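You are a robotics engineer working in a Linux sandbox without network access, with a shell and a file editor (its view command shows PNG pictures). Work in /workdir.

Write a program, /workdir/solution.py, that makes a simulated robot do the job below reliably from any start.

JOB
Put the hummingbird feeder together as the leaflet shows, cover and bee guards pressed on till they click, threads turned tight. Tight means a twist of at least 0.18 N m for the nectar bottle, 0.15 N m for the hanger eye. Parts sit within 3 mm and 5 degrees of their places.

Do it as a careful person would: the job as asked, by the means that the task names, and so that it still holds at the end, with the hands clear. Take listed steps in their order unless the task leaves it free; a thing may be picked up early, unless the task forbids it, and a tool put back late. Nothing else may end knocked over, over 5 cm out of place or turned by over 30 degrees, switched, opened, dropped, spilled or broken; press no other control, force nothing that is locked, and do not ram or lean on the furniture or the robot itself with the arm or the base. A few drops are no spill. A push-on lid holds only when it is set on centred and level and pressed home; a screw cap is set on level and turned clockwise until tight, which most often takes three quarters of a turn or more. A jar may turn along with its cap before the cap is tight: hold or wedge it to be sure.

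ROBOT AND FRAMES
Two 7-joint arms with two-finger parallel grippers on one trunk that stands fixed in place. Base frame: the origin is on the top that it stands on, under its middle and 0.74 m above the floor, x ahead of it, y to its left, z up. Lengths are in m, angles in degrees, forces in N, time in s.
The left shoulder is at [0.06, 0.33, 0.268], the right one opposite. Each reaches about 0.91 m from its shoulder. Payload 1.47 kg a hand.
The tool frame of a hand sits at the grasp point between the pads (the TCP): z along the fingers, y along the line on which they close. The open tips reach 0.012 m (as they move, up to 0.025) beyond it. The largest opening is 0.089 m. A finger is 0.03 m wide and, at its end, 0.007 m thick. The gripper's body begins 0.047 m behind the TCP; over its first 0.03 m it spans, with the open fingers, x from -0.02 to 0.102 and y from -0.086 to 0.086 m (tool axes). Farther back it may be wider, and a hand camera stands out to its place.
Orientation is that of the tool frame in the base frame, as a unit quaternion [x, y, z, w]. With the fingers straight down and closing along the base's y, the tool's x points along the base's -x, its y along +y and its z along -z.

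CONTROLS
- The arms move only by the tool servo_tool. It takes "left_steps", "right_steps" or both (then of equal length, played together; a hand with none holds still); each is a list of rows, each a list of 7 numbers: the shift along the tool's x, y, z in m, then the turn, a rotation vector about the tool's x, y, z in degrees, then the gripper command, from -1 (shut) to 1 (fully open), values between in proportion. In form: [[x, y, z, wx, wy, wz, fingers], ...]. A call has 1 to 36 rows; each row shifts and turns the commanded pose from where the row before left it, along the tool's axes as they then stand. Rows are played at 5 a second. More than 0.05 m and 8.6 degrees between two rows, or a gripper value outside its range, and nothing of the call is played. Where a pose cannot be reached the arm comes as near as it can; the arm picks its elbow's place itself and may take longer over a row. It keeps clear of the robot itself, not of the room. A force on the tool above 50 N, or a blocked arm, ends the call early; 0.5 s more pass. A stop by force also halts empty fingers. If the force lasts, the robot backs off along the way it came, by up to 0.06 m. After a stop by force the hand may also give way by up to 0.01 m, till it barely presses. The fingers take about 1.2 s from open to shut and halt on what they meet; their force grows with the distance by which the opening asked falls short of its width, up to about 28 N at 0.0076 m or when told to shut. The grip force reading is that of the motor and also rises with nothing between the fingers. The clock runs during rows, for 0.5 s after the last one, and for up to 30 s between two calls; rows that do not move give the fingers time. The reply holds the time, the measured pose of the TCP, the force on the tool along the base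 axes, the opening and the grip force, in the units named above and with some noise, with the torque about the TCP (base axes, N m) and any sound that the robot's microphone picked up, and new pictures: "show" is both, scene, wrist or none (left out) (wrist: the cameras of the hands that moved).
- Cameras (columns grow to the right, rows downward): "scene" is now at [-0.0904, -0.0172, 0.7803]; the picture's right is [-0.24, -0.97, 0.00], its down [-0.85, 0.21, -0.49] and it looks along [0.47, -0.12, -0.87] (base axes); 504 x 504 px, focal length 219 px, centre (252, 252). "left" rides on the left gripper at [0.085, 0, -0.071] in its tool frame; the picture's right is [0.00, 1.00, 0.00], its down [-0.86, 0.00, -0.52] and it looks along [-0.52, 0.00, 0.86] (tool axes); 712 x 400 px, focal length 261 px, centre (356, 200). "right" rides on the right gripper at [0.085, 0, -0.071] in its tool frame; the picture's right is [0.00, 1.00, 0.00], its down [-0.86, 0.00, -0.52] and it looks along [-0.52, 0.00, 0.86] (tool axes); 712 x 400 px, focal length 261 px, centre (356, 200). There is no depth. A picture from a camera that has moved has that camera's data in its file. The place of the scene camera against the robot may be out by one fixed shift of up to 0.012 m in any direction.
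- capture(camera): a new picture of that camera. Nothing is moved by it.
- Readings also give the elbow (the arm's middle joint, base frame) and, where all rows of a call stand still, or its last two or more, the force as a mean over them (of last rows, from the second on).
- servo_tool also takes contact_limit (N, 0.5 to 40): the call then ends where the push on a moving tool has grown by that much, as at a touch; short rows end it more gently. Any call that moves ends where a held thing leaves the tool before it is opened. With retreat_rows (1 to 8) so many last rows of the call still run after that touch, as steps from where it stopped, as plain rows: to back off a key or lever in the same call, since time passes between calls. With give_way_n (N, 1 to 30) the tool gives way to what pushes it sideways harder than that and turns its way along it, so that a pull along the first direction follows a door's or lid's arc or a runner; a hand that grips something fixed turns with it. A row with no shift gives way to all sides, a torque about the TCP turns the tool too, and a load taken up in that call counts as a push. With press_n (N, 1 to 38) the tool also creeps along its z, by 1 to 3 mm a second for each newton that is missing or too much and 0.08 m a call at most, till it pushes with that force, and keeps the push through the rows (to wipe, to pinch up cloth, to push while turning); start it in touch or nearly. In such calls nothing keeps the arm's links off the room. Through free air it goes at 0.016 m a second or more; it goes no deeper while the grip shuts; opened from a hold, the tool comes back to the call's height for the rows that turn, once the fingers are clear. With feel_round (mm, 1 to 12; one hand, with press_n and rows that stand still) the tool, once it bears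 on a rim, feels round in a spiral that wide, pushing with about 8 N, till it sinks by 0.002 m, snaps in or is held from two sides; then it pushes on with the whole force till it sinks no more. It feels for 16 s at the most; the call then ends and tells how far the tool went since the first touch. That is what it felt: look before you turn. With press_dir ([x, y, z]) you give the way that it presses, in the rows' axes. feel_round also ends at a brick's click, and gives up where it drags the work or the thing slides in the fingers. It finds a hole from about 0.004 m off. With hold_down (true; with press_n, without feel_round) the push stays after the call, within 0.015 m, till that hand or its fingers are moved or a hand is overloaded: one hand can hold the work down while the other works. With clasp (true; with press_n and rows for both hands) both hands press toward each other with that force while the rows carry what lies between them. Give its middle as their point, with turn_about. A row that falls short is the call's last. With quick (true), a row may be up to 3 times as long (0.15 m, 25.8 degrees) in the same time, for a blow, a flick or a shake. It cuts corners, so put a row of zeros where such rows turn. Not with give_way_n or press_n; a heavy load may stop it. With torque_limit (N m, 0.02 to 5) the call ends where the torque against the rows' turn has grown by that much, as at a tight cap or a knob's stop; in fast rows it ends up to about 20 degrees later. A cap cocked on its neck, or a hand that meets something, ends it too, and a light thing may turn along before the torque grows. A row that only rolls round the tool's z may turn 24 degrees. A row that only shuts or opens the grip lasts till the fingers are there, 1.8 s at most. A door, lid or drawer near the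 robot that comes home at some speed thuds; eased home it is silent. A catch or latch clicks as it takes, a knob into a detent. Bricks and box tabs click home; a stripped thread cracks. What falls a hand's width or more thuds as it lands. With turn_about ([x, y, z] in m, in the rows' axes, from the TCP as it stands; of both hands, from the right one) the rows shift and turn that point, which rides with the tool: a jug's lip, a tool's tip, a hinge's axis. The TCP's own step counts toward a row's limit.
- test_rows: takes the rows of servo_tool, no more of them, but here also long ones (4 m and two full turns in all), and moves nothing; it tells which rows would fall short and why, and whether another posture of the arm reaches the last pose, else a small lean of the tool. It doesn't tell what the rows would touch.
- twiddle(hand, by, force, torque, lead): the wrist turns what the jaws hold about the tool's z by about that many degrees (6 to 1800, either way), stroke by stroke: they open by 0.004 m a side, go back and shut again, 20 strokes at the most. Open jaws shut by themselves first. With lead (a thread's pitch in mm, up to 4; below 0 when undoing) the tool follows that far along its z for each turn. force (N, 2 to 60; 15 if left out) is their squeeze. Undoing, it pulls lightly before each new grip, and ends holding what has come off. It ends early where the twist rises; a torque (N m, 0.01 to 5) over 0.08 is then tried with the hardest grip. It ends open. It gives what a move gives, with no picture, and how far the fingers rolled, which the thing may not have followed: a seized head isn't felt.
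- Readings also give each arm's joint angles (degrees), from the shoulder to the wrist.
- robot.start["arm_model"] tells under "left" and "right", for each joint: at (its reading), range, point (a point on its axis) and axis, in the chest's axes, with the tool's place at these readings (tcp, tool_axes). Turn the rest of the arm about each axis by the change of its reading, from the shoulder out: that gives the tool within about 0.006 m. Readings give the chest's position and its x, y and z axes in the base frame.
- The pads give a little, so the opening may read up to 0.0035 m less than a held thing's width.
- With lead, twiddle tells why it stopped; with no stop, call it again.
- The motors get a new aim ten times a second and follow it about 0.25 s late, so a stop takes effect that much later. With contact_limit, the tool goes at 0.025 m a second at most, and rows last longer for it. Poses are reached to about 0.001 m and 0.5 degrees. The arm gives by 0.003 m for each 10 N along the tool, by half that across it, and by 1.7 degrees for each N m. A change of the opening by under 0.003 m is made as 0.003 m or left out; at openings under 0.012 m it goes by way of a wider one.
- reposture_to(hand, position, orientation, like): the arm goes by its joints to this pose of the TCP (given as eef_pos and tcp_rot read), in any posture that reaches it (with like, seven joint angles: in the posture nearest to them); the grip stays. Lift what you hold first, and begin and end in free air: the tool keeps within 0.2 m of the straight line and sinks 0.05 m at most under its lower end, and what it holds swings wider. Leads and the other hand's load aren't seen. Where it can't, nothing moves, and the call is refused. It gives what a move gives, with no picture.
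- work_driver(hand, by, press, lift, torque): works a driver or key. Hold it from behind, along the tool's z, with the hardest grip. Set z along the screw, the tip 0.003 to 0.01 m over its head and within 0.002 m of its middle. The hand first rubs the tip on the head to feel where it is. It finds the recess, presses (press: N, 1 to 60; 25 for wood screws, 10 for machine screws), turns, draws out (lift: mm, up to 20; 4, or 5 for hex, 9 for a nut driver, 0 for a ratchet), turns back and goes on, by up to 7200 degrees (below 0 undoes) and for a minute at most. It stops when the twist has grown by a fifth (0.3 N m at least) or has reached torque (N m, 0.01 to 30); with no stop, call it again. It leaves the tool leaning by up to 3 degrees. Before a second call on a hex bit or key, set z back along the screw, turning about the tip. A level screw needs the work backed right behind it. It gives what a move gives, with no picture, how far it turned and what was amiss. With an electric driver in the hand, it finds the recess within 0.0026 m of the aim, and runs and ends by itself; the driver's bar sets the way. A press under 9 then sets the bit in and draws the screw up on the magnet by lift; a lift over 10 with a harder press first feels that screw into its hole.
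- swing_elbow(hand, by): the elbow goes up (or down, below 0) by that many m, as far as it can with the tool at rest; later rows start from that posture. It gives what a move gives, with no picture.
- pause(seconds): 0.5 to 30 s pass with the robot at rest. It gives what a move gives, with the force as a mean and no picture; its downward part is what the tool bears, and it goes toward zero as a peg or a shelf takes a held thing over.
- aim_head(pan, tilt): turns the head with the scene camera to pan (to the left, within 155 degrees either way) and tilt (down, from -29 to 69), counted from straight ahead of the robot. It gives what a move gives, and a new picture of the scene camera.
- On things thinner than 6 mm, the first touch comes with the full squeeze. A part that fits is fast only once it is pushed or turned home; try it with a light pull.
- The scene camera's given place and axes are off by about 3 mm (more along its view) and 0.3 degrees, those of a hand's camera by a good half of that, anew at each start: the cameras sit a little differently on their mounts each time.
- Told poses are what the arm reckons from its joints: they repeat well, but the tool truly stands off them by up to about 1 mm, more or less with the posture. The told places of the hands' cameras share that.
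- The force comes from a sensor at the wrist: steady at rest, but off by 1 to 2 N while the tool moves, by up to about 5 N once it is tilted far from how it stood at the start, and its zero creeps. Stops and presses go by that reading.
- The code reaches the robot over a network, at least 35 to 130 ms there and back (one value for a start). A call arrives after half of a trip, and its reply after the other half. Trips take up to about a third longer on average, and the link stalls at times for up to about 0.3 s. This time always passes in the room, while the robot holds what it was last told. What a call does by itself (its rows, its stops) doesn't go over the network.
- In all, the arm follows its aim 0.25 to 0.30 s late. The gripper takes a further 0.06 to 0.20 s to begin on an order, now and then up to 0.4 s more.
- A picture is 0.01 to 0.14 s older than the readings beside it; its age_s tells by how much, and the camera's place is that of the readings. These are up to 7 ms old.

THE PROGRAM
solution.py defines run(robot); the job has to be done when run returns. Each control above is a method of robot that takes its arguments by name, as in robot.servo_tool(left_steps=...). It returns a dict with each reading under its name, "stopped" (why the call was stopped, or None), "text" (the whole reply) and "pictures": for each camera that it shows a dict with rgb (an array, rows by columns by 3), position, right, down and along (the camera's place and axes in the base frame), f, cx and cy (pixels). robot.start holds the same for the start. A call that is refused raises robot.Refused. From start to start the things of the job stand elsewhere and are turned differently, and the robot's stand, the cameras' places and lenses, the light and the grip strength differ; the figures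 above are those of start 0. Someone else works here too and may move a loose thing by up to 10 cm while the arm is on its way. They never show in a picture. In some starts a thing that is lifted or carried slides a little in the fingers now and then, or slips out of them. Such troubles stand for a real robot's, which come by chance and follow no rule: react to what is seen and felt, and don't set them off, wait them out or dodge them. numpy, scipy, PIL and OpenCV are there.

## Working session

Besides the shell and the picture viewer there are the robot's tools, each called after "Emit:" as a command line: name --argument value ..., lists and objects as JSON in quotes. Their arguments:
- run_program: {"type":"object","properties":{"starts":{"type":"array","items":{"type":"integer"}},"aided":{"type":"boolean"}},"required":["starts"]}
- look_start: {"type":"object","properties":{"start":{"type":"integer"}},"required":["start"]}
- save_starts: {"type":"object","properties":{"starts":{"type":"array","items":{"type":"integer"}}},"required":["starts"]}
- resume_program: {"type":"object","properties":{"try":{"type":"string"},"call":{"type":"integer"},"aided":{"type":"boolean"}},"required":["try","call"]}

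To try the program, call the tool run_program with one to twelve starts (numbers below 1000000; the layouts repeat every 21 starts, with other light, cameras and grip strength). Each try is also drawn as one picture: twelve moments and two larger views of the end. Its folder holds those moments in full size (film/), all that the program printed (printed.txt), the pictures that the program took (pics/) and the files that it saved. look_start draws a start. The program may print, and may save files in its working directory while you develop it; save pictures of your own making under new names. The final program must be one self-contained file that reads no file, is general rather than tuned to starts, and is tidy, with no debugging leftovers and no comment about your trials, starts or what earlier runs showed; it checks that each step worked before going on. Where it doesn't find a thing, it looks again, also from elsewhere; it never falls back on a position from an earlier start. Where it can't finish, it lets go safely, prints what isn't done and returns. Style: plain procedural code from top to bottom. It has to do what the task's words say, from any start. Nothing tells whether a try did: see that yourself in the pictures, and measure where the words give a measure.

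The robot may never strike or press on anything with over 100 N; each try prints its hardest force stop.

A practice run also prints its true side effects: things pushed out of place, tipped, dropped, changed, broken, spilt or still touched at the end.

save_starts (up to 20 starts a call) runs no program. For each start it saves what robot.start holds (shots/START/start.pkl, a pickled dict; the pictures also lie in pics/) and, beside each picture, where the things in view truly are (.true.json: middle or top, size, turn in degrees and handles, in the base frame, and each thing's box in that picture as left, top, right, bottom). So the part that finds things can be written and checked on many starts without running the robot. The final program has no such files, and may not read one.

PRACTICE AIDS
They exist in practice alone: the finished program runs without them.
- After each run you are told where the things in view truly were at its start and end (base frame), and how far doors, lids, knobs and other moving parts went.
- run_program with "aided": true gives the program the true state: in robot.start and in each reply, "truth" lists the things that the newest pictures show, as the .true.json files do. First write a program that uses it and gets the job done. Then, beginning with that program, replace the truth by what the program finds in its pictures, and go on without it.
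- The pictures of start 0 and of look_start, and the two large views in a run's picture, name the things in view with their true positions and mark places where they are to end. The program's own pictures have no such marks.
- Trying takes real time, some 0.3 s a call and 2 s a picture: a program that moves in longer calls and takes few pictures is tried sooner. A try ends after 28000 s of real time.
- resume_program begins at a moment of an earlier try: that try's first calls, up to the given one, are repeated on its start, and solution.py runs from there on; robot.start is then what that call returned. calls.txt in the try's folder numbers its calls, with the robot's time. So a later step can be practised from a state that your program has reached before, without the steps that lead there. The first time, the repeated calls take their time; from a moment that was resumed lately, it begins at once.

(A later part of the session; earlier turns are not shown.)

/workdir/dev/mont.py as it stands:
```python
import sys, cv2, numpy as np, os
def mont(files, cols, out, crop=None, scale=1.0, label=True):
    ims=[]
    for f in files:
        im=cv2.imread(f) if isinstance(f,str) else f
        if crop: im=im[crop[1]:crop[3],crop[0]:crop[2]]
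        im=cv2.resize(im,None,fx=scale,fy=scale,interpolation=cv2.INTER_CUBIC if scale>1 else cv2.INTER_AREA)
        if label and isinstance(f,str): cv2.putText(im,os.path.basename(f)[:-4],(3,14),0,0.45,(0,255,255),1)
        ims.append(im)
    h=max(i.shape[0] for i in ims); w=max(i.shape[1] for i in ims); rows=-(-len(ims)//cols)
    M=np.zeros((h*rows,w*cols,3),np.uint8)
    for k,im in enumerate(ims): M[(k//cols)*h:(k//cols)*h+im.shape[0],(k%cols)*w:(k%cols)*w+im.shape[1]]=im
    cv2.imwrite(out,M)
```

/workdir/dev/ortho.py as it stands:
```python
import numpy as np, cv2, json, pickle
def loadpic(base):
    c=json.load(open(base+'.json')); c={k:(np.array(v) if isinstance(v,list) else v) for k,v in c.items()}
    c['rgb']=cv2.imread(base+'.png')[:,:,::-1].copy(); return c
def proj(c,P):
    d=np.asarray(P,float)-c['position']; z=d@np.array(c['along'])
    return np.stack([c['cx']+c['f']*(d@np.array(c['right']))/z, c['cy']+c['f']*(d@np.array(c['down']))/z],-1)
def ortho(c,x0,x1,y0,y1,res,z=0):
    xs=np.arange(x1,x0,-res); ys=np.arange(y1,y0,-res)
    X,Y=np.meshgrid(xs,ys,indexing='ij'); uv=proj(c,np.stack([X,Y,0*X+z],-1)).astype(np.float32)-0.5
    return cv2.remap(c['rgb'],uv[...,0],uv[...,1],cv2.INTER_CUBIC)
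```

View /workdir/tmp/m.png

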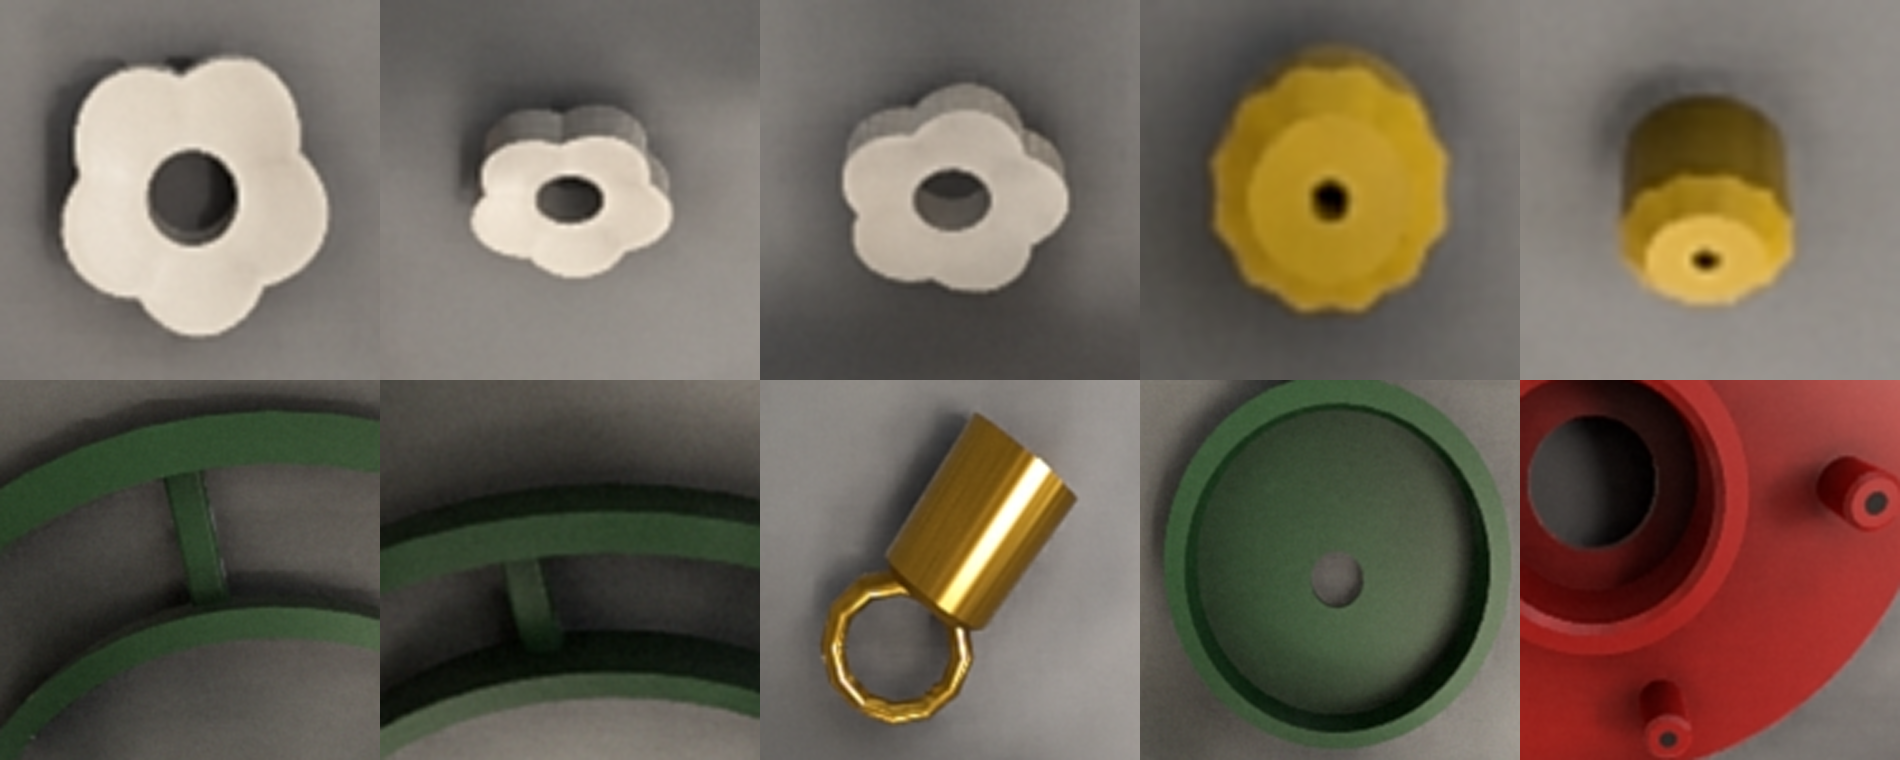

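View /workdir/tmp/m2.png

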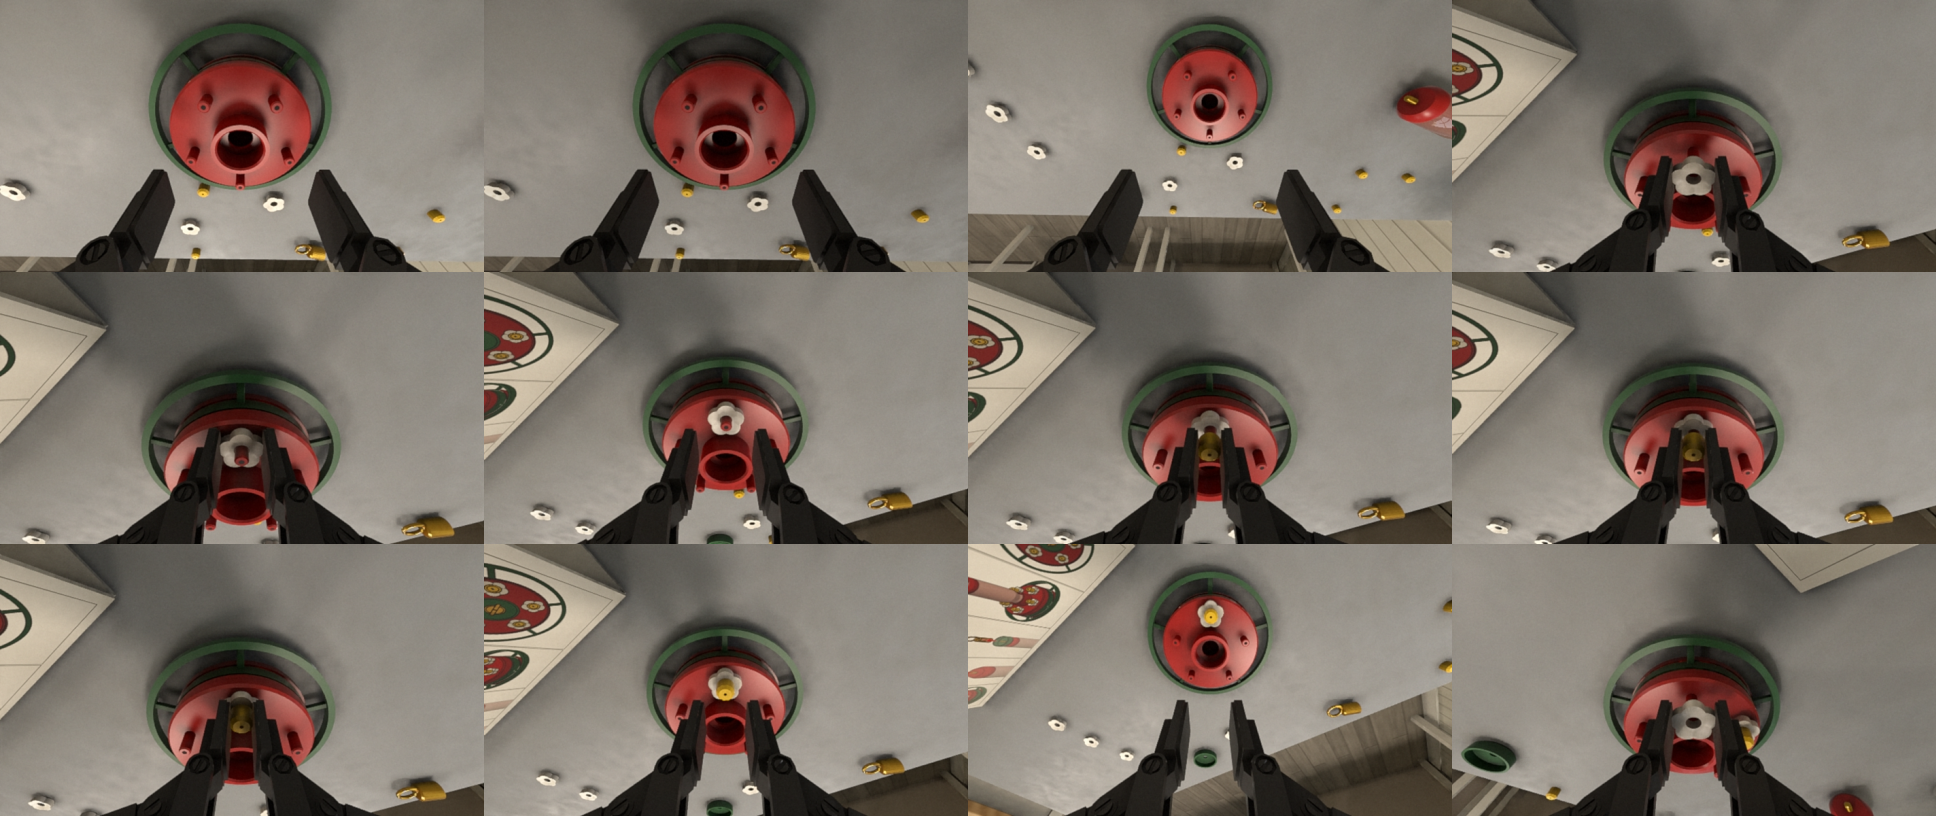

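```bash
mkdir -p /workdir/src; cd /workdir/src
cat > 00_head.py <<'EOF'
"""Assembles the hummingbird feeder: ring, cover, flowers, bee guards, bottle, ant moat, hanger eye.

Lengths are in metres and angles in radians unless a name or a comment says otherwise. A pose is a 4 x 4 matrix
in the base frame. A part's own frame sits in the middle of its underside, with z up its axis.
"""
from types import SimpleNamespace

import cv2
import numpy as np
from scipy import ndimage
from scipy.optimize import least_squares
from scipy.sparse.csgraph import dijkstra
from scipy.spatial.transform import Rotation

HANDS = ('left', 'right')
OTHER = {'left': 'right', 'right': 'left'}
MM = 0.001
DEG = np.pi / 180
UP = np.array([0., 0, 1])
FIFTH = 72 * DEG

S = SimpleNamespace()


class Setback(Exception):
    """An attempt went wrong and has to be begun again."""


# ---------------------------------------------------------------- poses

def turn_about_axis(axis, angle):
    """Rotation matrices about a coordinate axis (0, 1, 2) for an angle or an array of angles."""
    angle = np.asarray(angle, float)
    i, j = (axis + 1) % 3, (axis + 2) % 3
    R = np.zeros(angle.shape + (3, 3))
    R[..., axis, axis] = 1
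    R[..., i, i] = R[..., j, j] = np.cos(angle)
    R[..., j, i] = np.sin(angle)
    R[..., i, j] = -R[..., j, i]
    return R


def pose(position, axes=np.eye(3)):
    T = np.eye(4)
    T[:3, :3], T[:3, 3] = axes, position
    return T


def upright(position, yaw=0.0):
    return pose(position, turn_about_axis(2, yaw))


def shifted(T, by):
    return pose(T[:3, 3] + by, T[:3, :3])


def carried(T, points):
    """Points given in the frame T, in the frame that T is given in."""
    return np.asarray(points) @ T[:3, :3].T + T[:3, 3]


def heading(yaw):
    return np.stack([np.cos(yaw), np.sin(yaw), np.zeros_like(yaw)], -1)


def yaw_of(vector):
    return np.arctan2(vector[1], vector[0])


def wrapped(angle, period=2 * np.pi):
    return (angle + period / 2) % period - period / 2


def flat_distance(a, b):
    return np.linalg.norm((np.asarray(a) - b)[..., :2], axis=-1)


def tool_axes(yaw, lean=0.0):
    """Fingers down with the camera side toward yaw; a positive lean raises the camera side."""
    return turn_about_axis(2, yaw) @ turn_about_axis(1, -lean) @ np.diag([1., -1, -1])


def circle(radius, z=0.0, n=24):
    return radius * heading(np.arange(n) * 2 * np.pi / n) + z * UP


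EOF
cat > 10_arm.py <<'EOF'
# ---------------------------------------------------------------- the arms

SHOULDER = {'left': np.array([0.06, 0.33, 0.268]), 'right': np.array([0.06, -0.33, 0.268])}
JOINT_SIGN = {'left': np.array([-1, 1, -1, 1, -1, 1, -1.]), 'right': np.ones(7)}
JOINT_MIN = np.radians([-175, -116, -175, -3, -175, -95, -175])
JOINT_MAX = np.radians([175, 118, 175, 181, 175, 178, 175])
JOINT_AXIS = [2, 1, 2, 1, 2, 1, 2]
JOINT_STEP = np.array([[0, 0, 0], [0, 0, 0], [0, 0, 0], [0.0525, 0, 0.293], [-0.0775, 0, 0.3425], [0, 0, 0],
                       [-0.076, 0, 0.097]])
FLANGE_TO_TCP = 0.1498
TOOL_FLIP = np.diag([-1., -1, 1])
WIDE_OPEN = 0.0888


def link_frames(hand, q):
    """Origins (n, 8, 3) and axes (n, 8, 3, 3) of the seven links and the tool, for postures q (n, 7)."""
    q = np.atleast_2d(q) * JOINT_SIGN[hand]
    P, R = np.zeros((len(q), 8, 3)), np.zeros((len(q), 8, 3, 3))
    p, r = SHOULDER[hand], np.eye(3)
    for j in range(7):
        p = p + r @ JOINT_STEP[j]
        r = r @ turn_about_axis(JOINT_AXIS[j], q[:, j])
        P[:, j], R[:, j] = p, r
    P[:, 7], R[:, 7] = p + r[:, :, 2] * FLANGE_TO_TCP, r @ TOOL_FLIP
    return P, R


def tool_at(hand, q):
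    P, R = link_frames(hand, q)
    return pose(P[0, 7], R[0, 7])


def postures_for(hand, T):
    """The postures that put the tool at T, sampled along the last joint."""
    q7 = np.radians(np.arange(-174, 174.1, 1.5))
    R6 = T[:3, :3] @ TOOL_FLIP @ turn_about_axis(2, -q7)
    wrist = T[:3, 3] - T[:3, 2] * FLANGE_TO_TCP - R6 @ JOINT_STEP[6] - SHOULDER[hand]
    upper, fore = JOINT_STEP[3], JOINT_STEP[4]
    a, b = np.linalg.norm(upper), np.linalg.norm(fore)
    cosine = ((wrist ** 2).sum(axis=1) - a * a - b * b) / (2 * a * b)
    ok = np.abs(cosine) < 1
    q7, R6, wrist = q7[ok], R6[ok], wrist[ok]
    q4 = np.arccos(cosine[ok]) + np.arctan2(upper[0], upper[2]) - np.arctan2(fore[0], fore[2])
    R4 = turn_about_axis(1, q4)
    w5 = np.einsum('nji,j->ni', R4, upper) + fore
    w6 = np.einsum('nji,nj->ni', R6, wrist)
    sine = -w6[:, 1] / w5[:, 0]
    ok = np.abs(sine) < 1
    found = []
    for q5 in (np.arcsin(sine[ok]), np.pi - np.arcsin(sine[ok])):
        q6 = np.arctan2(w5[ok, 0] * np.cos(q5), w5[ok, 2]) - np.arctan2(w6[ok, 0], w6[ok, 2])
        R3 = R6[ok] @ (R4[ok] @ turn_about_axis(2, q5) @ turn_about_axis(1, q6)).transpose(0, 2, 1)
        for s in (1, -1):
            q2 = s * np.arccos(np.clip(R3[:, 2, 2], -1, 1))
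            q1 = np.arctan2(s * R3[:, 1, 2], s * R3[:, 0, 2])
            q3 = np.arctan2(s * R3[:, 2, 1], -s * R3[:, 2, 0])
            found.append(np.column_stack([q1, q2, q3, q4[ok], q5, q6, q7[ok]]))
    q = (np.vstack(found) * JOINT_SIGN[hand] - JOINT_MIN) % (2 * np.pi) + JOINT_MIN
    return q[(q < JOINT_MAX).all(axis=1)]


def tip_reach(opening):
    """How far the fingertips stand beyond the TCP."""
    return np.sqrt(0.055 ** 2 - (opening - 0.0178) ** 2 / 4) - 0.030


def chain(*knots):
    """Spheres (x, y, z, radius) strung along a line through such knots, which are given in mm."""
    knots = np.array(knots, float)
    parts = [knots[:1]]
    for a, b in zip(knots, knots[1:]):
        n = int(np.ceil(np.linalg.norm(b[:3] - a[:3]) / min(a[3], b[3])))
        parts.append(np.linspace(a, b, n + 1)[1:])
    return np.vstack(parts) * MM


LINK_SPHERES = [
    chain((0, 0, -75, 52), (0, -25, 0, 54), (0, 30, 0, 54)),
    chain((0, 78, -5, 48), (0, 72, 100, 48), (0, 0, 110, 52), (0, 0, 190, 50)),
    chain((5, 5, 235, 50), (52, 25, 293, 50), (52, -30, 293, 50)),
    chain((0, -65, 0, 46), (-70, -60, 60, 44), (-77, -15, 95, 50), (-77, 0, 170, 46)),
    chain((0, 0, -130, 46), (0, 0, -100, 46), (0, -45, -60, 40), (0, -45, 0, 42)),
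    chain((0, 15, 0, 46), (-76, 0, -5, 46), (-76, 0, 70, 42)),
]
HAND_SPHERES = np.vstack([chain((0, 0, -135, 40), (0, -22, -104, 38), (0, 22, -104, 38)),
                          chain((0, -40, -68, 23), (0, 40, -68, 23)),
                          chain((40, 0, -110, 14), (68, 0, -90, 14)), chain((83, 0, -76, 26))])
FIXED_SPHERES = np.vstack(
    [chain((0, 0, 15, 48), (0, 0, 70, 42), (-5, 0, 125, 22), (-150, 0, 740, 20)), chain((-130, 0, 820, 70)),
     chain((30, 0, 90, 28), (-65, 0, 80, 32))]
    + [chain((60, y, -12, 66), (60, y, 50, 52), (60, y, 140, 52)) for y in (330, -330)]
    + [chain((-15, y, 30, 28)) for y in (330, -330)])


def finger_spheres(opening):
    """Spheres round both fingers and their links, in the tool's frame."""
    tip, half = tip_reach(opening) / MM, opening / 2 / MM
    one = [(x, half + 3.5, tip - back, 5) for x in (-11, 0, 11) for back in (4, 13)]
    one += [(x, half + 5, tip - 25, 8) for x in (-8, 8)]
    one += [(0, half + 10, tip - 42, 17), (0, 0.75 * half + 30, tip - 68, 22)]
    return np.vstack([one, np.array(one) * [1, -1, 1, 1]]) * MM


def arm_spheres(hand, q, tool_spheres):
    """Centres (n, m, 3), radii (m) and link numbers (m) of an arm's spheres and of those that ride on its tool."""
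    P, R = link_frames(hand, q)
    mirror = [1, JOINT_SIGN[hand][0], 1, 1]
    groups = [(j, spheres * mirror) for j, spheres in enumerate(LINK_SPHERES)] + [(7, tool_spheres)]
    centres = [P[:, j, None] + spheres[:, :3] @ R[:, j].transpose(0, 2, 1) for j, spheres in groups]
    return (np.concatenate(centres, axis=1), np.concatenate([spheres[:, 3] for _, spheres in groups]),
            np.concatenate([np.full(len(spheres), j) for j, spheres in groups]))


def standing_spheres(hand, q):
    centres, radii, _ = arm_spheres(hand, q, np.vstack([HAND_SPHERES, finger_spheres(WIDE_OPEN)]))
    return np.column_stack([centres[0], radii])


def joints(hand):
    return np.radians(S.reading[hand + '_joint angles'])


def tool(hand):
    return pose(S.reading[hand + '_eef_pos'], Rotation.from_quat(S.reading[hand + '_tcp_rot']).as_matrix())


def opening(hand):
    return S.reading[hand + '_gripper_width']


EOF
cat > 20_parts.py <<'EOF'
# ---------------------------------------------------------------- the parts

def solid(*profile):
    """Points round a convex solid of revolution, from (radius, height) pairs in mm."""
    return np.vstack([circle(r, z, 48) for r, z in profile]) * MM


EYE_LOOP = np.vstack([circle(14.5, 0, 24), circle(13, 2, 24), circle(13, -2, 24)])[:, [0, 2, 1]] * MM + 39.5 * MM * UP
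STUD = solid((4, 135), (4, 151))
SOLIDS = {
    'basin': [solid((67, 0), (67, 8.5)), solid((60, 8.5), (60, 32.5), (58.5, 34))],
    'ring': [solid((90.5, 0), (90.5, 8))],
    'cover': [solid((65, 0), (65, 13), (63, 15)), solid((24.6, 15), (24.6, 36))],
    'flower': [solid((14.5, 5), (14.5, 8))],
    'guard': [solid((8, 0), (8, 11), (5.5, 14))],
    'bottle': [solid((18.5, 0), (18.5, 27)), solid((18.5, 27), (26, 43), (26, 83), (26, 127), (19, 135))],
    'moat': [solid((27, 0), (27, 14))],
    'eye': [solid((11, 0), (11, 29.5)), EYE_LOOP],
}
COLOUR = {'basin': 'red', 'ring': 'green', 'cover': 'red', 'flower': 'white', 'guard': 'yellow', 'bottle': 'red',
          'moat': 'green', 'eye': 'yellow'}
RADIUS = {kind: np.linalg.norm(np.vstack(s)[:, :2], axis=1).max() for kind, s in SOLIDS.items()}
HEIGHT = {kind: np.vstack(s)[:, 2].max() for kind, s in SOLIDS.items()}
LYING_HEIGHT = {'bottle': 26 * MM, 'eye': 11 * MM, 'guard': 8 * MM}
PORT_CIRCLE = 46 * MM
LEAFLET = np.array([0.21, 0.0965, 0.265])
LEAFLET_RIDGE = 0.056


def lying(kind, middle, direction):
    """The pose of a part on its side, with its axis toward the direction and its x axis level."""
    along = heading(direction)
    position = np.r_[middle[:2], LYING_HEIGHT[kind]] - along * HEIGHT[kind] / 2
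    return pose(position, np.column_stack([np.cross(UP, along), UP, along]))


def stands(T):
    return T[2, 2] > 0.7


def middle_of(kind, T):
    return carried(T, HEIGHT[kind] / 2 * UP)


def leaflet_faces(T):
    """The faces of the leaflet's wedge as rows (nx, ny, nz, d), with n . p + d below zero inside."""
    length, depth, height = LEAFLET
    faces = [(1, 0, 0, -length), (-1, 0, 0, -length), (0, 0, 1, -height), (0, 1, 0, -depth), (0, -1, 0, -depth),
             (0, -height, depth + LEAFLET_RIDGE, -height * depth), (0, height, depth - LEAFLET_RIDGE, -height * depth)]
    faces = np.array(faces) / np.linalg.norm(np.array(faces)[:, :3], axis=1)[:, None]
    return faces @ np.linalg.inv(T)


def inside_table(points):
    """How far points lie inside the table's nearest edge."""
    return (S.table[:, 2] - np.asarray(points)[..., :2] @ S.table[:, :2].T).min(axis=-1)


EOF
cat > 30_view.py <<'EOF'
# ---------------------------------------------------------------- pictures

CAMERA_MOUNT = pose([0.085, 0, -0.071], np.array([[0, 1, 0], [-0.85627, 0, -0.51653], [-0.51653, 0, 0.85627]]).T)
MASK_STEP = 4


def project(view, points):
    d = (np.asarray(points) - view.pose[:3, 3]) @ view.pose[:3, :3]
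    return view.centre + view.f * d[..., :2] / np.maximum(d[..., 2:], 1e-3)


def rays(view, pixels):
    """Unit vectors through pixels (column, row)."""
    d = (pixels - view.centre) / view.f @ view.pose[:3, :2].T + view.pose[:3, 2]
    return d / np.linalg.norm(d, axis=-1, keepdims=True)


def on_level(view, pixels, z):
    """Where the rays through pixels come down to the height z."""
    d = rays(view, np.asarray(pixels, float))
    return view.pose[:3, 3] + d * (z - view.pose[2, 3]) / np.minimum(d[..., 2:], -1e-3)


def sample(image, pixels, outside=None):
    """An image's values at a two-dimensional array of pixels; beyond its border, outside or else the border's."""
    pixels = np.clip(pixels, -9, 9999).astype(np.float32)
    border = cv2.BORDER_REPLICATE if outside is None else cv2.BORDER_CONSTANT
    return cv2.remap(image.astype(np.float32, copy=False), pixels, None, cv2.INTER_LINEAR, borderMode=border,
                     borderValue=float(outside or 0))


def level_grid(middle, half, step):
    """A square of points round a middle, at its height; x grows with the row and y with the column."""
    ticks = np.arange(-half, half + step / 2, step)
    x, y = np.meshgrid(ticks, ticks, indexing='ij')
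    return np.stack([x, y, 0 * x], -1) + middle


def hits_spheres(origin, directions, spheres):
    to = (spheres[:, :3] - origin).astype(np.float32)
    cone = np.sqrt(np.maximum((to ** 2).sum(axis=1) - spheres[:, 3] ** 2, 0)).astype(np.float32)
    return (directions.astype(np.float32) @ to.T > cone).any(axis=-1)


def hits_faces(origins, directions, faces, margin=0.0):
    """Which rays pass through the convex body with these faces before they reach the table."""
    height = origins @ faces[:, :3].T + faces[:, 3] - margin
    rate = directions @ faces[:, :3].T
    at = -height / np.where(rate == 0, 1e-9, rate)
    enter = np.where(rate < 0, at, 0).max(axis=-1)
    leave = np.where(rate >= 0, at, 9).min(axis=-1)
    return enter < np.minimum(leave, origins[..., 2] / np.maximum(-directions[..., 2], 1e-3))


def silhouette(view, solids, T, shape=None, corner=(0, 0), zoom=1):
    """The pixels that convex solids at the pose T cover, in the picture or in a window of it."""
    mask = np.zeros(shape or view.rgb.shape[:2], np.uint8)
    for points in solids:
        points = carried(T, points)
        points = points[(points - view.pose[:3, 3]) @ view.pose[:3, 2] > 0.015]
        if len(points) > 2:
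            pixels = (project(view, points) - corner) * zoom
            cv2.fillConvexPoly(mask, cv2.convexHull(np.round(pixels * 8).astype(np.int32)), 1, shift=3)
    return mask.astype(bool)


def read_view(camera, picture):
    """A picture with its camera's pose, what the robot hides in it, and its colours relative to the table's."""
    view = SimpleNamespace(camera=camera, f=picture['f'], centre=np.array([picture['cx'], picture['cy']]) - 0.5,
                           rgb=np.asarray(picture['rgb'], np.float32))
    spheres = [FIXED_SPHERES] + [standing_spheres(hand, joints(hand)) for hand in HANDS if hand != camera]
    if camera in HANDS:
        view.tool = tool(camera)
        view.pose = view.tool @ S.mount[camera]
        centres, radii, _ = arm_spheres(camera, joints(camera), finger_spheres(opening(camera)))
        spheres.append(np.column_stack([centres[0], radii]))
    else:
        view.pose = pose(picture['position'], np.array([picture['right'], picture['down'], picture['along']]).T)
    origin, spheres = view.pose[:3, 3], np.vstack(spheres)
    spheres[:, 3] += np.minimum(0.02 * np.linalg.norm(spheres[:, :3] - origin, axis=1), 0.012)
    spheres = spheres[np.linalg.norm(spheres[:, :3] - origin, axis=1) > spheres[:, 3] + 0.02]
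    rows, columns = view.rgb.shape[:2]
    pixels = np.stack(np.meshgrid(np.arange(0, columns, MASK_STEP), np.arange(0, rows, MASK_STEP)), -1) + 1.5
    directions = rays(view, pixels)
    hidden = hits_spheres(origin, directions, spheres)
    if S.leaflet is not None:
        hidden |= hits_faces(origin, directions, leaflet_faces(S.leaflet), 0.012)
    coarse = cv2.resize(view.rgb, hidden.shape[::-1], interpolation=cv2.INTER_AREA)
    greyish = (coarse.min(axis=2) > 40) & (coarse.max(axis=2) < 1.45 * coarse.min(axis=2))
    tabletop = coarse[greyish & ~hidden & (inside_table(on_level(view, pixels, 0)) > 0.01)]
    if len(tabletop) > 30:
        S.table_colour[camera] = np.median(tabletop / tabletop.mean(axis=1)[:, None], axis=0) * np.median(tabletop)
    view.rgb = view.rgb / S.table_colour[camera].astype(np.float32)
    view.hidden = cv2.resize(hidden.astype(np.uint8), (columns, rows), interpolation=cv2.INTER_NEAREST) > 0
    return view


def strength(view, colour):
    """A mix of the colour channels that is high on things of this colour and low on the table."""
    weights = {'red': (1, -1, 0), 'green': (-1, 1.5, -0.5), 'yellow': (0, 1, -1), 'white': (0, 0, 1)}[colour]
    return view.rgb @ np.array(weights, np.float32)


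def colour_mask(view, colour):
    red, green, blue = np.moveaxis(cv2.GaussianBlur(view.rgb, (0, 0), 0.6) + 0.08, 2, 0)
    if colour == 'red':
        return (red > 1.25 * green) & (green < 1.25 * blue + 0.1 * (red - green))
    if colour == 'green':
        return (green > 1.12 * red) & (green > 1.1 * blue)
    if colour == 'yellow':
        return (green > 1.3 * blue) & (red > 0.98 * green) & (red < 2 * green)
    size = 2 * int(view.f * 0.045 / view.pose[2, 3] / 2) + 3
    ground = cv2.morphologyEx(cv2.blur(blue, (3, 3)), cv2.MORPH_OPEN, np.ones((size, size)))
    return (blue > 1.22 * ground) & (blue > 0.7) & (red < 1.3 * blue)


EOF
cat > 35_room.py <<'EOF'
# ---------------------------------------------------------------- the table and the leaflet

MAP_HALF, MAP_STEP = 1.5, 0.01


def table_votes(view, points):
    """1 where points of the table's plane show its colour, -1 where they show a warmer one, 0 where unseen."""
    rgb = cv2.GaussianBlur(view.rgb, (0, 0), 1.2) + 0.02
    votes = np.clip(2.5 - 33 * np.log(rgb[..., 0] / rgb[..., 2]), -1, 1)
    votes[view.hidden] = 0
    return sample(votes, project(view, points), 0)


def find_table(views):
    """The table's edges as rows (nx, ny, d): the rectangle round the robot that holds most of the table's colour."""
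    grid = level_grid(np.zeros(3), MAP_HALF, MAP_STEP)
    votes = np.clip(sum(table_votes(view, grid) for view in views) / 2, -1, 1) - 0.05
    middle, best = len(grid) // 2, (-np.inf, None)
    for yaw in np.arange(0, 90, 0.75) * DEG:
        turned = sample(votes, (grid @ turn_about_axis(2, yaw).T)[..., 1::-1] / MAP_STEP + middle, -1)
        low, high = [middle - 10] * 2, [middle + 10] * 2
        for axis in (0, 1) * 3:
            strip = np.take(turned, range(low[1 - axis], high[1 - axis]), axis=1 - axis).sum(axis=1 - axis)
            total = np.r_[0, np.cumsum(strip)]
            low[axis], high[axis] = total[:middle].argmin(), middle + total[middle:].argmax()
        score = turned[low[0]:high[0], low[1]:high[1]].sum()
        if score > best[0]:
            reach = np.r_[np.array(high) - middle - 0.5, middle - np.array(low) + 0.5] * MAP_STEP
            best = score, np.column_stack([heading(yaw + np.arange(4) * 90 * DEG)[:, :2], reach])
    return best[1]


def find_leaflet(views):
    """The pose of the wedge that best explains what hides the table's colour."""
    grid = level_grid(np.zeros(3), MAP_HALF, 1.5 * MAP_STEP)
    votes = np.array([table_votes(view, grid) for view in views])
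    on_table = inside_table(grid) > 0.02
    seen = (votes != 0) & on_table
    origins = np.repeat([view.pose[:3, 3] for view in views], seen.sum(axis=(1, 2)), axis=0)
    directions = np.vstack([grid[where] for where in seen]) - origins
    directions /= np.linalg.norm(directions, axis=1)[:, None]
    gains = -votes[seen]

    def gain(x, step=1):
        faces = leaflet_faces(upright([x[0], x[1], 0], x[2]))
        return gains[::step][hits_faces(origins[::step], directions[::step], faces)].sum()

    covered = ndimage.uniform_filter(np.where(on_table, -votes.mean(axis=0), -1), 7)
    places = grid[::2, ::2][covered[::2, ::2] > 0.5 * covered.max()]
    places = places[::1 + len(places) // 80]
    starts = sorted((np.r_[p[:2], yaw] for p in places for yaw in np.arange(0, 360, 20) * DEG),
                    key=lambda x: -gain(x, 23))
    fits = []
    for x in starts[:5]:
        for size, step in ((4, 7), (2, 7), (1, 3), (0.4, 1)):
            moves = np.vstack([np.zeros(3), np.eye(3), -np.eye(3)]) * [0.01, 0.01, 2 * DEG] * size
            for _ in range(12):
                move = max(moves, key=lambda m: gain(x + m, step))
                x = x + move
                if not move.any():
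                    break
        fits.append(x)
    x = max(fits, key=gain)
    return upright([x[0], x[1], 0], x[2])


EOF
cat > ../dev/load.py <<'EOF'
import glob, sys
sys.path.insert(0,'/workdir/dev')
for _f in sorted(glob.glob('/workdir/src/[0-9]*.py')): exec(compile(open(_f).read(),_f,'exec'))
from data import TRUTH, views as rawviews
from mont import mont
import time, pickle
np.set_printoptions(precision=3,suppress=True,linewidth=170)
def blank():
    S.mount={h:CAMERA_MOUNT for h in HANDS}; S.leaflet=None
    S.table=np.array([[1,0,0.3],[0,1,0.25],[-1,0,0.15],[0,-1,0.25]]); S.table_colour={c:np.full(3,120.) for c in ('scene',)+HANDS}
def getviews(L,idx):
    out=[]; V=rawviews(L)
    for i in idx:
        c,r,t=V[i]; S.reading=r; out.append(read_view(c['name'],c))
    return out
EOF
cat > ../dev/t_room.py <<'EOF'
exec(open('/workdir/dev/load.py').read())
ims=[]; ROOM={}
for L in range(21):
    blank(); t0=time.time(); V=getviews(L,(0,3,4,5)); t1=time.time()
    S.table=find_table(V); t2=time.time(); V=getviews(L,(0,3,4,5)); lf=find_leaflet(V); t3=time.time()
    t=[t for t in TRUTH[L] if t['kind']=='leaflet']
    e=((lf[:2,3]-t[0]['p'][:2])*1000,np.degrees(wrapped(yaw_of(lf[:3,0])-t[0]['yaw']*DEG))) if t else None
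    print(L,np.degrees(yaw_of(S.table[0])).round(1),S.table[:,2],S.table[:2,2]+S.table[2:,2],e,'%.1f %.1f %.1f'%(t1-t0,t2-t1,t3-t2))
    ROOM[L]=(S.table,lf)
    grid=level_grid(np.array([0.2,0,0]),1.1,0.008)
    v=np.clip(sum(table_votes(v,grid) for v in V)/2,-1,1); im=cv2.cvtColor((128+v*120).astype(np.uint8),cv2.COLOR_GRAY2BGR)
    im[np.abs(inside_table(grid))<0.005]=(0,0,255); F=leaflet_faces(lf); im[np.abs((grid@F[:,:3].T+F[:,3]).max(-1))<0.004]=(0,255,0)
    ims.append(im[::-1,::-1].copy())
mont(ims,7,'/workdir/tmp/m.png'); pickle.dump(ROOM,open('/workdir/tmp/room.pkl','wb'))
EOF
python ../dev/t_room.py
```

```text
0 0.0 [1.245 0.435 0.245 0.405] [1.49 0.84] (array([-0.,  2.]), np.float64(179.0)) 0.1 0.2 0.4
1 45.0 [0.355 0.385 0.475 1.095] [0.83 1.48] (array([-147.,  248.]), np.float64(-29.999999999999993)) 0.0 0.2 0.4
2 0.0 [1.145 0.415 0.345 0.425] [1.49 0.84] (array([  2., -18.]), np.float64(-11.400000000000004)) 0.0 0.2 0.4
3 45.0 [0.585 0.305 0.255 1.175] [0.84 1.48] (array([ 3., 13.]), np.float64(1.3999999999999893)) 0.0 0.2 0.3
4 45.0 [0.395 0.455 0.435 1.035] [0.83 1.49] (array([-138.,  266.]), np.float64(-86.0)) 0.0 0.2 0.3
5 45.0 [0.465 0.345 0.385 1.165] [0.85 1.51] (array([175., 515.]), np.float64(-149.20000000000002)) 0.0 0.2 0.3
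6 45.0 [0.405 0.405 0.425 1.085] [0.83 1.49] (array([-52., 537.]), np.float64(-62.000000000000014)) 0.0 0.2 0.3
7 45.0 [0.355 0.395 0.485 1.085] [0.84 1.48] (array([ 75., -74.]), np.float64(-3.000000000000017)) 0.0 0.2 0.3
8 0.0 [1.145 0.405 0.345 0.435] [1.49 0.84] (array([  5., -11.]), np.float64(-1.5999999999999768)) 0.0 0.2 0.3
9 0.0 [1.125 0.395 0.355 0.435] [1.48 0.83] (array([-11., -15.]), np.float64(173.79999999999998)) 0.0 0.2 0.3
10 0.0 [1.045 0.395 0.445 0.435] [1.49 0.83] (array([ 9., -7.]), np.float64(-1.2000000000000017)) 0.1 0.2 0.4
11 0.0 [1.225 0.435 0.255 0.405] [1.48 0.84] (array([-15.,   6.]), np.float64(-173.0)) 0.1 0.2 0.3
12 0.0 [0.455 0.895 0.395 0.605] [0.85 1.5 ] None 0.1 0.2 0.4
13 45.0 [0.455 0.385 0.385 1.105] [0.84 1.49] (array([ 11., -16.]), np.float64(0.19999999999998755)) 0.1 0.2 0.3
14 45.0 [0.445 0.345 0.395 1.155] [0.84 1.5 ] (array([-139.,  430.]), np.float64(3.7999999999999927)) 0.1 0.2 0.3
15 45.0 [0.355 0.385 0.485 1.095] [0.84 1.48] (array([ 2., -1.]), np.float64(2.7999999999999785)) 0.0 0.2 0.4
16 0.0 [0.405 0.495 0.435 0.945] [0.84 1.44] None 0.0 0.2 0.3
17 45.0 [0.445 0.395 0.385 1.095] [0.83 1.49] (array([-117.,  -58.]), np.float64(-47.0)) 0.0 0.2 0.3
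18 45.0 [0.465 0.395 0.385 1.105] [0.85 1.5 ] (array([ 79., 649.]), np.float64(-92.00000000000001)) 0.0 0.2 0.3
19 45.8 [0.455 0.405 0.385 1.075] [0.84 1.48] (array([-7.,  8.]), np.float64(2.9999999999999916)) 0.0 0.2 0.4
20 45.0 [0.355 0.405 0.485 1.095] [0.84 1.5 ] (array([-129.,  545.]), np.float64(15.999999999999996)) 0.0 0.2 0.3
```

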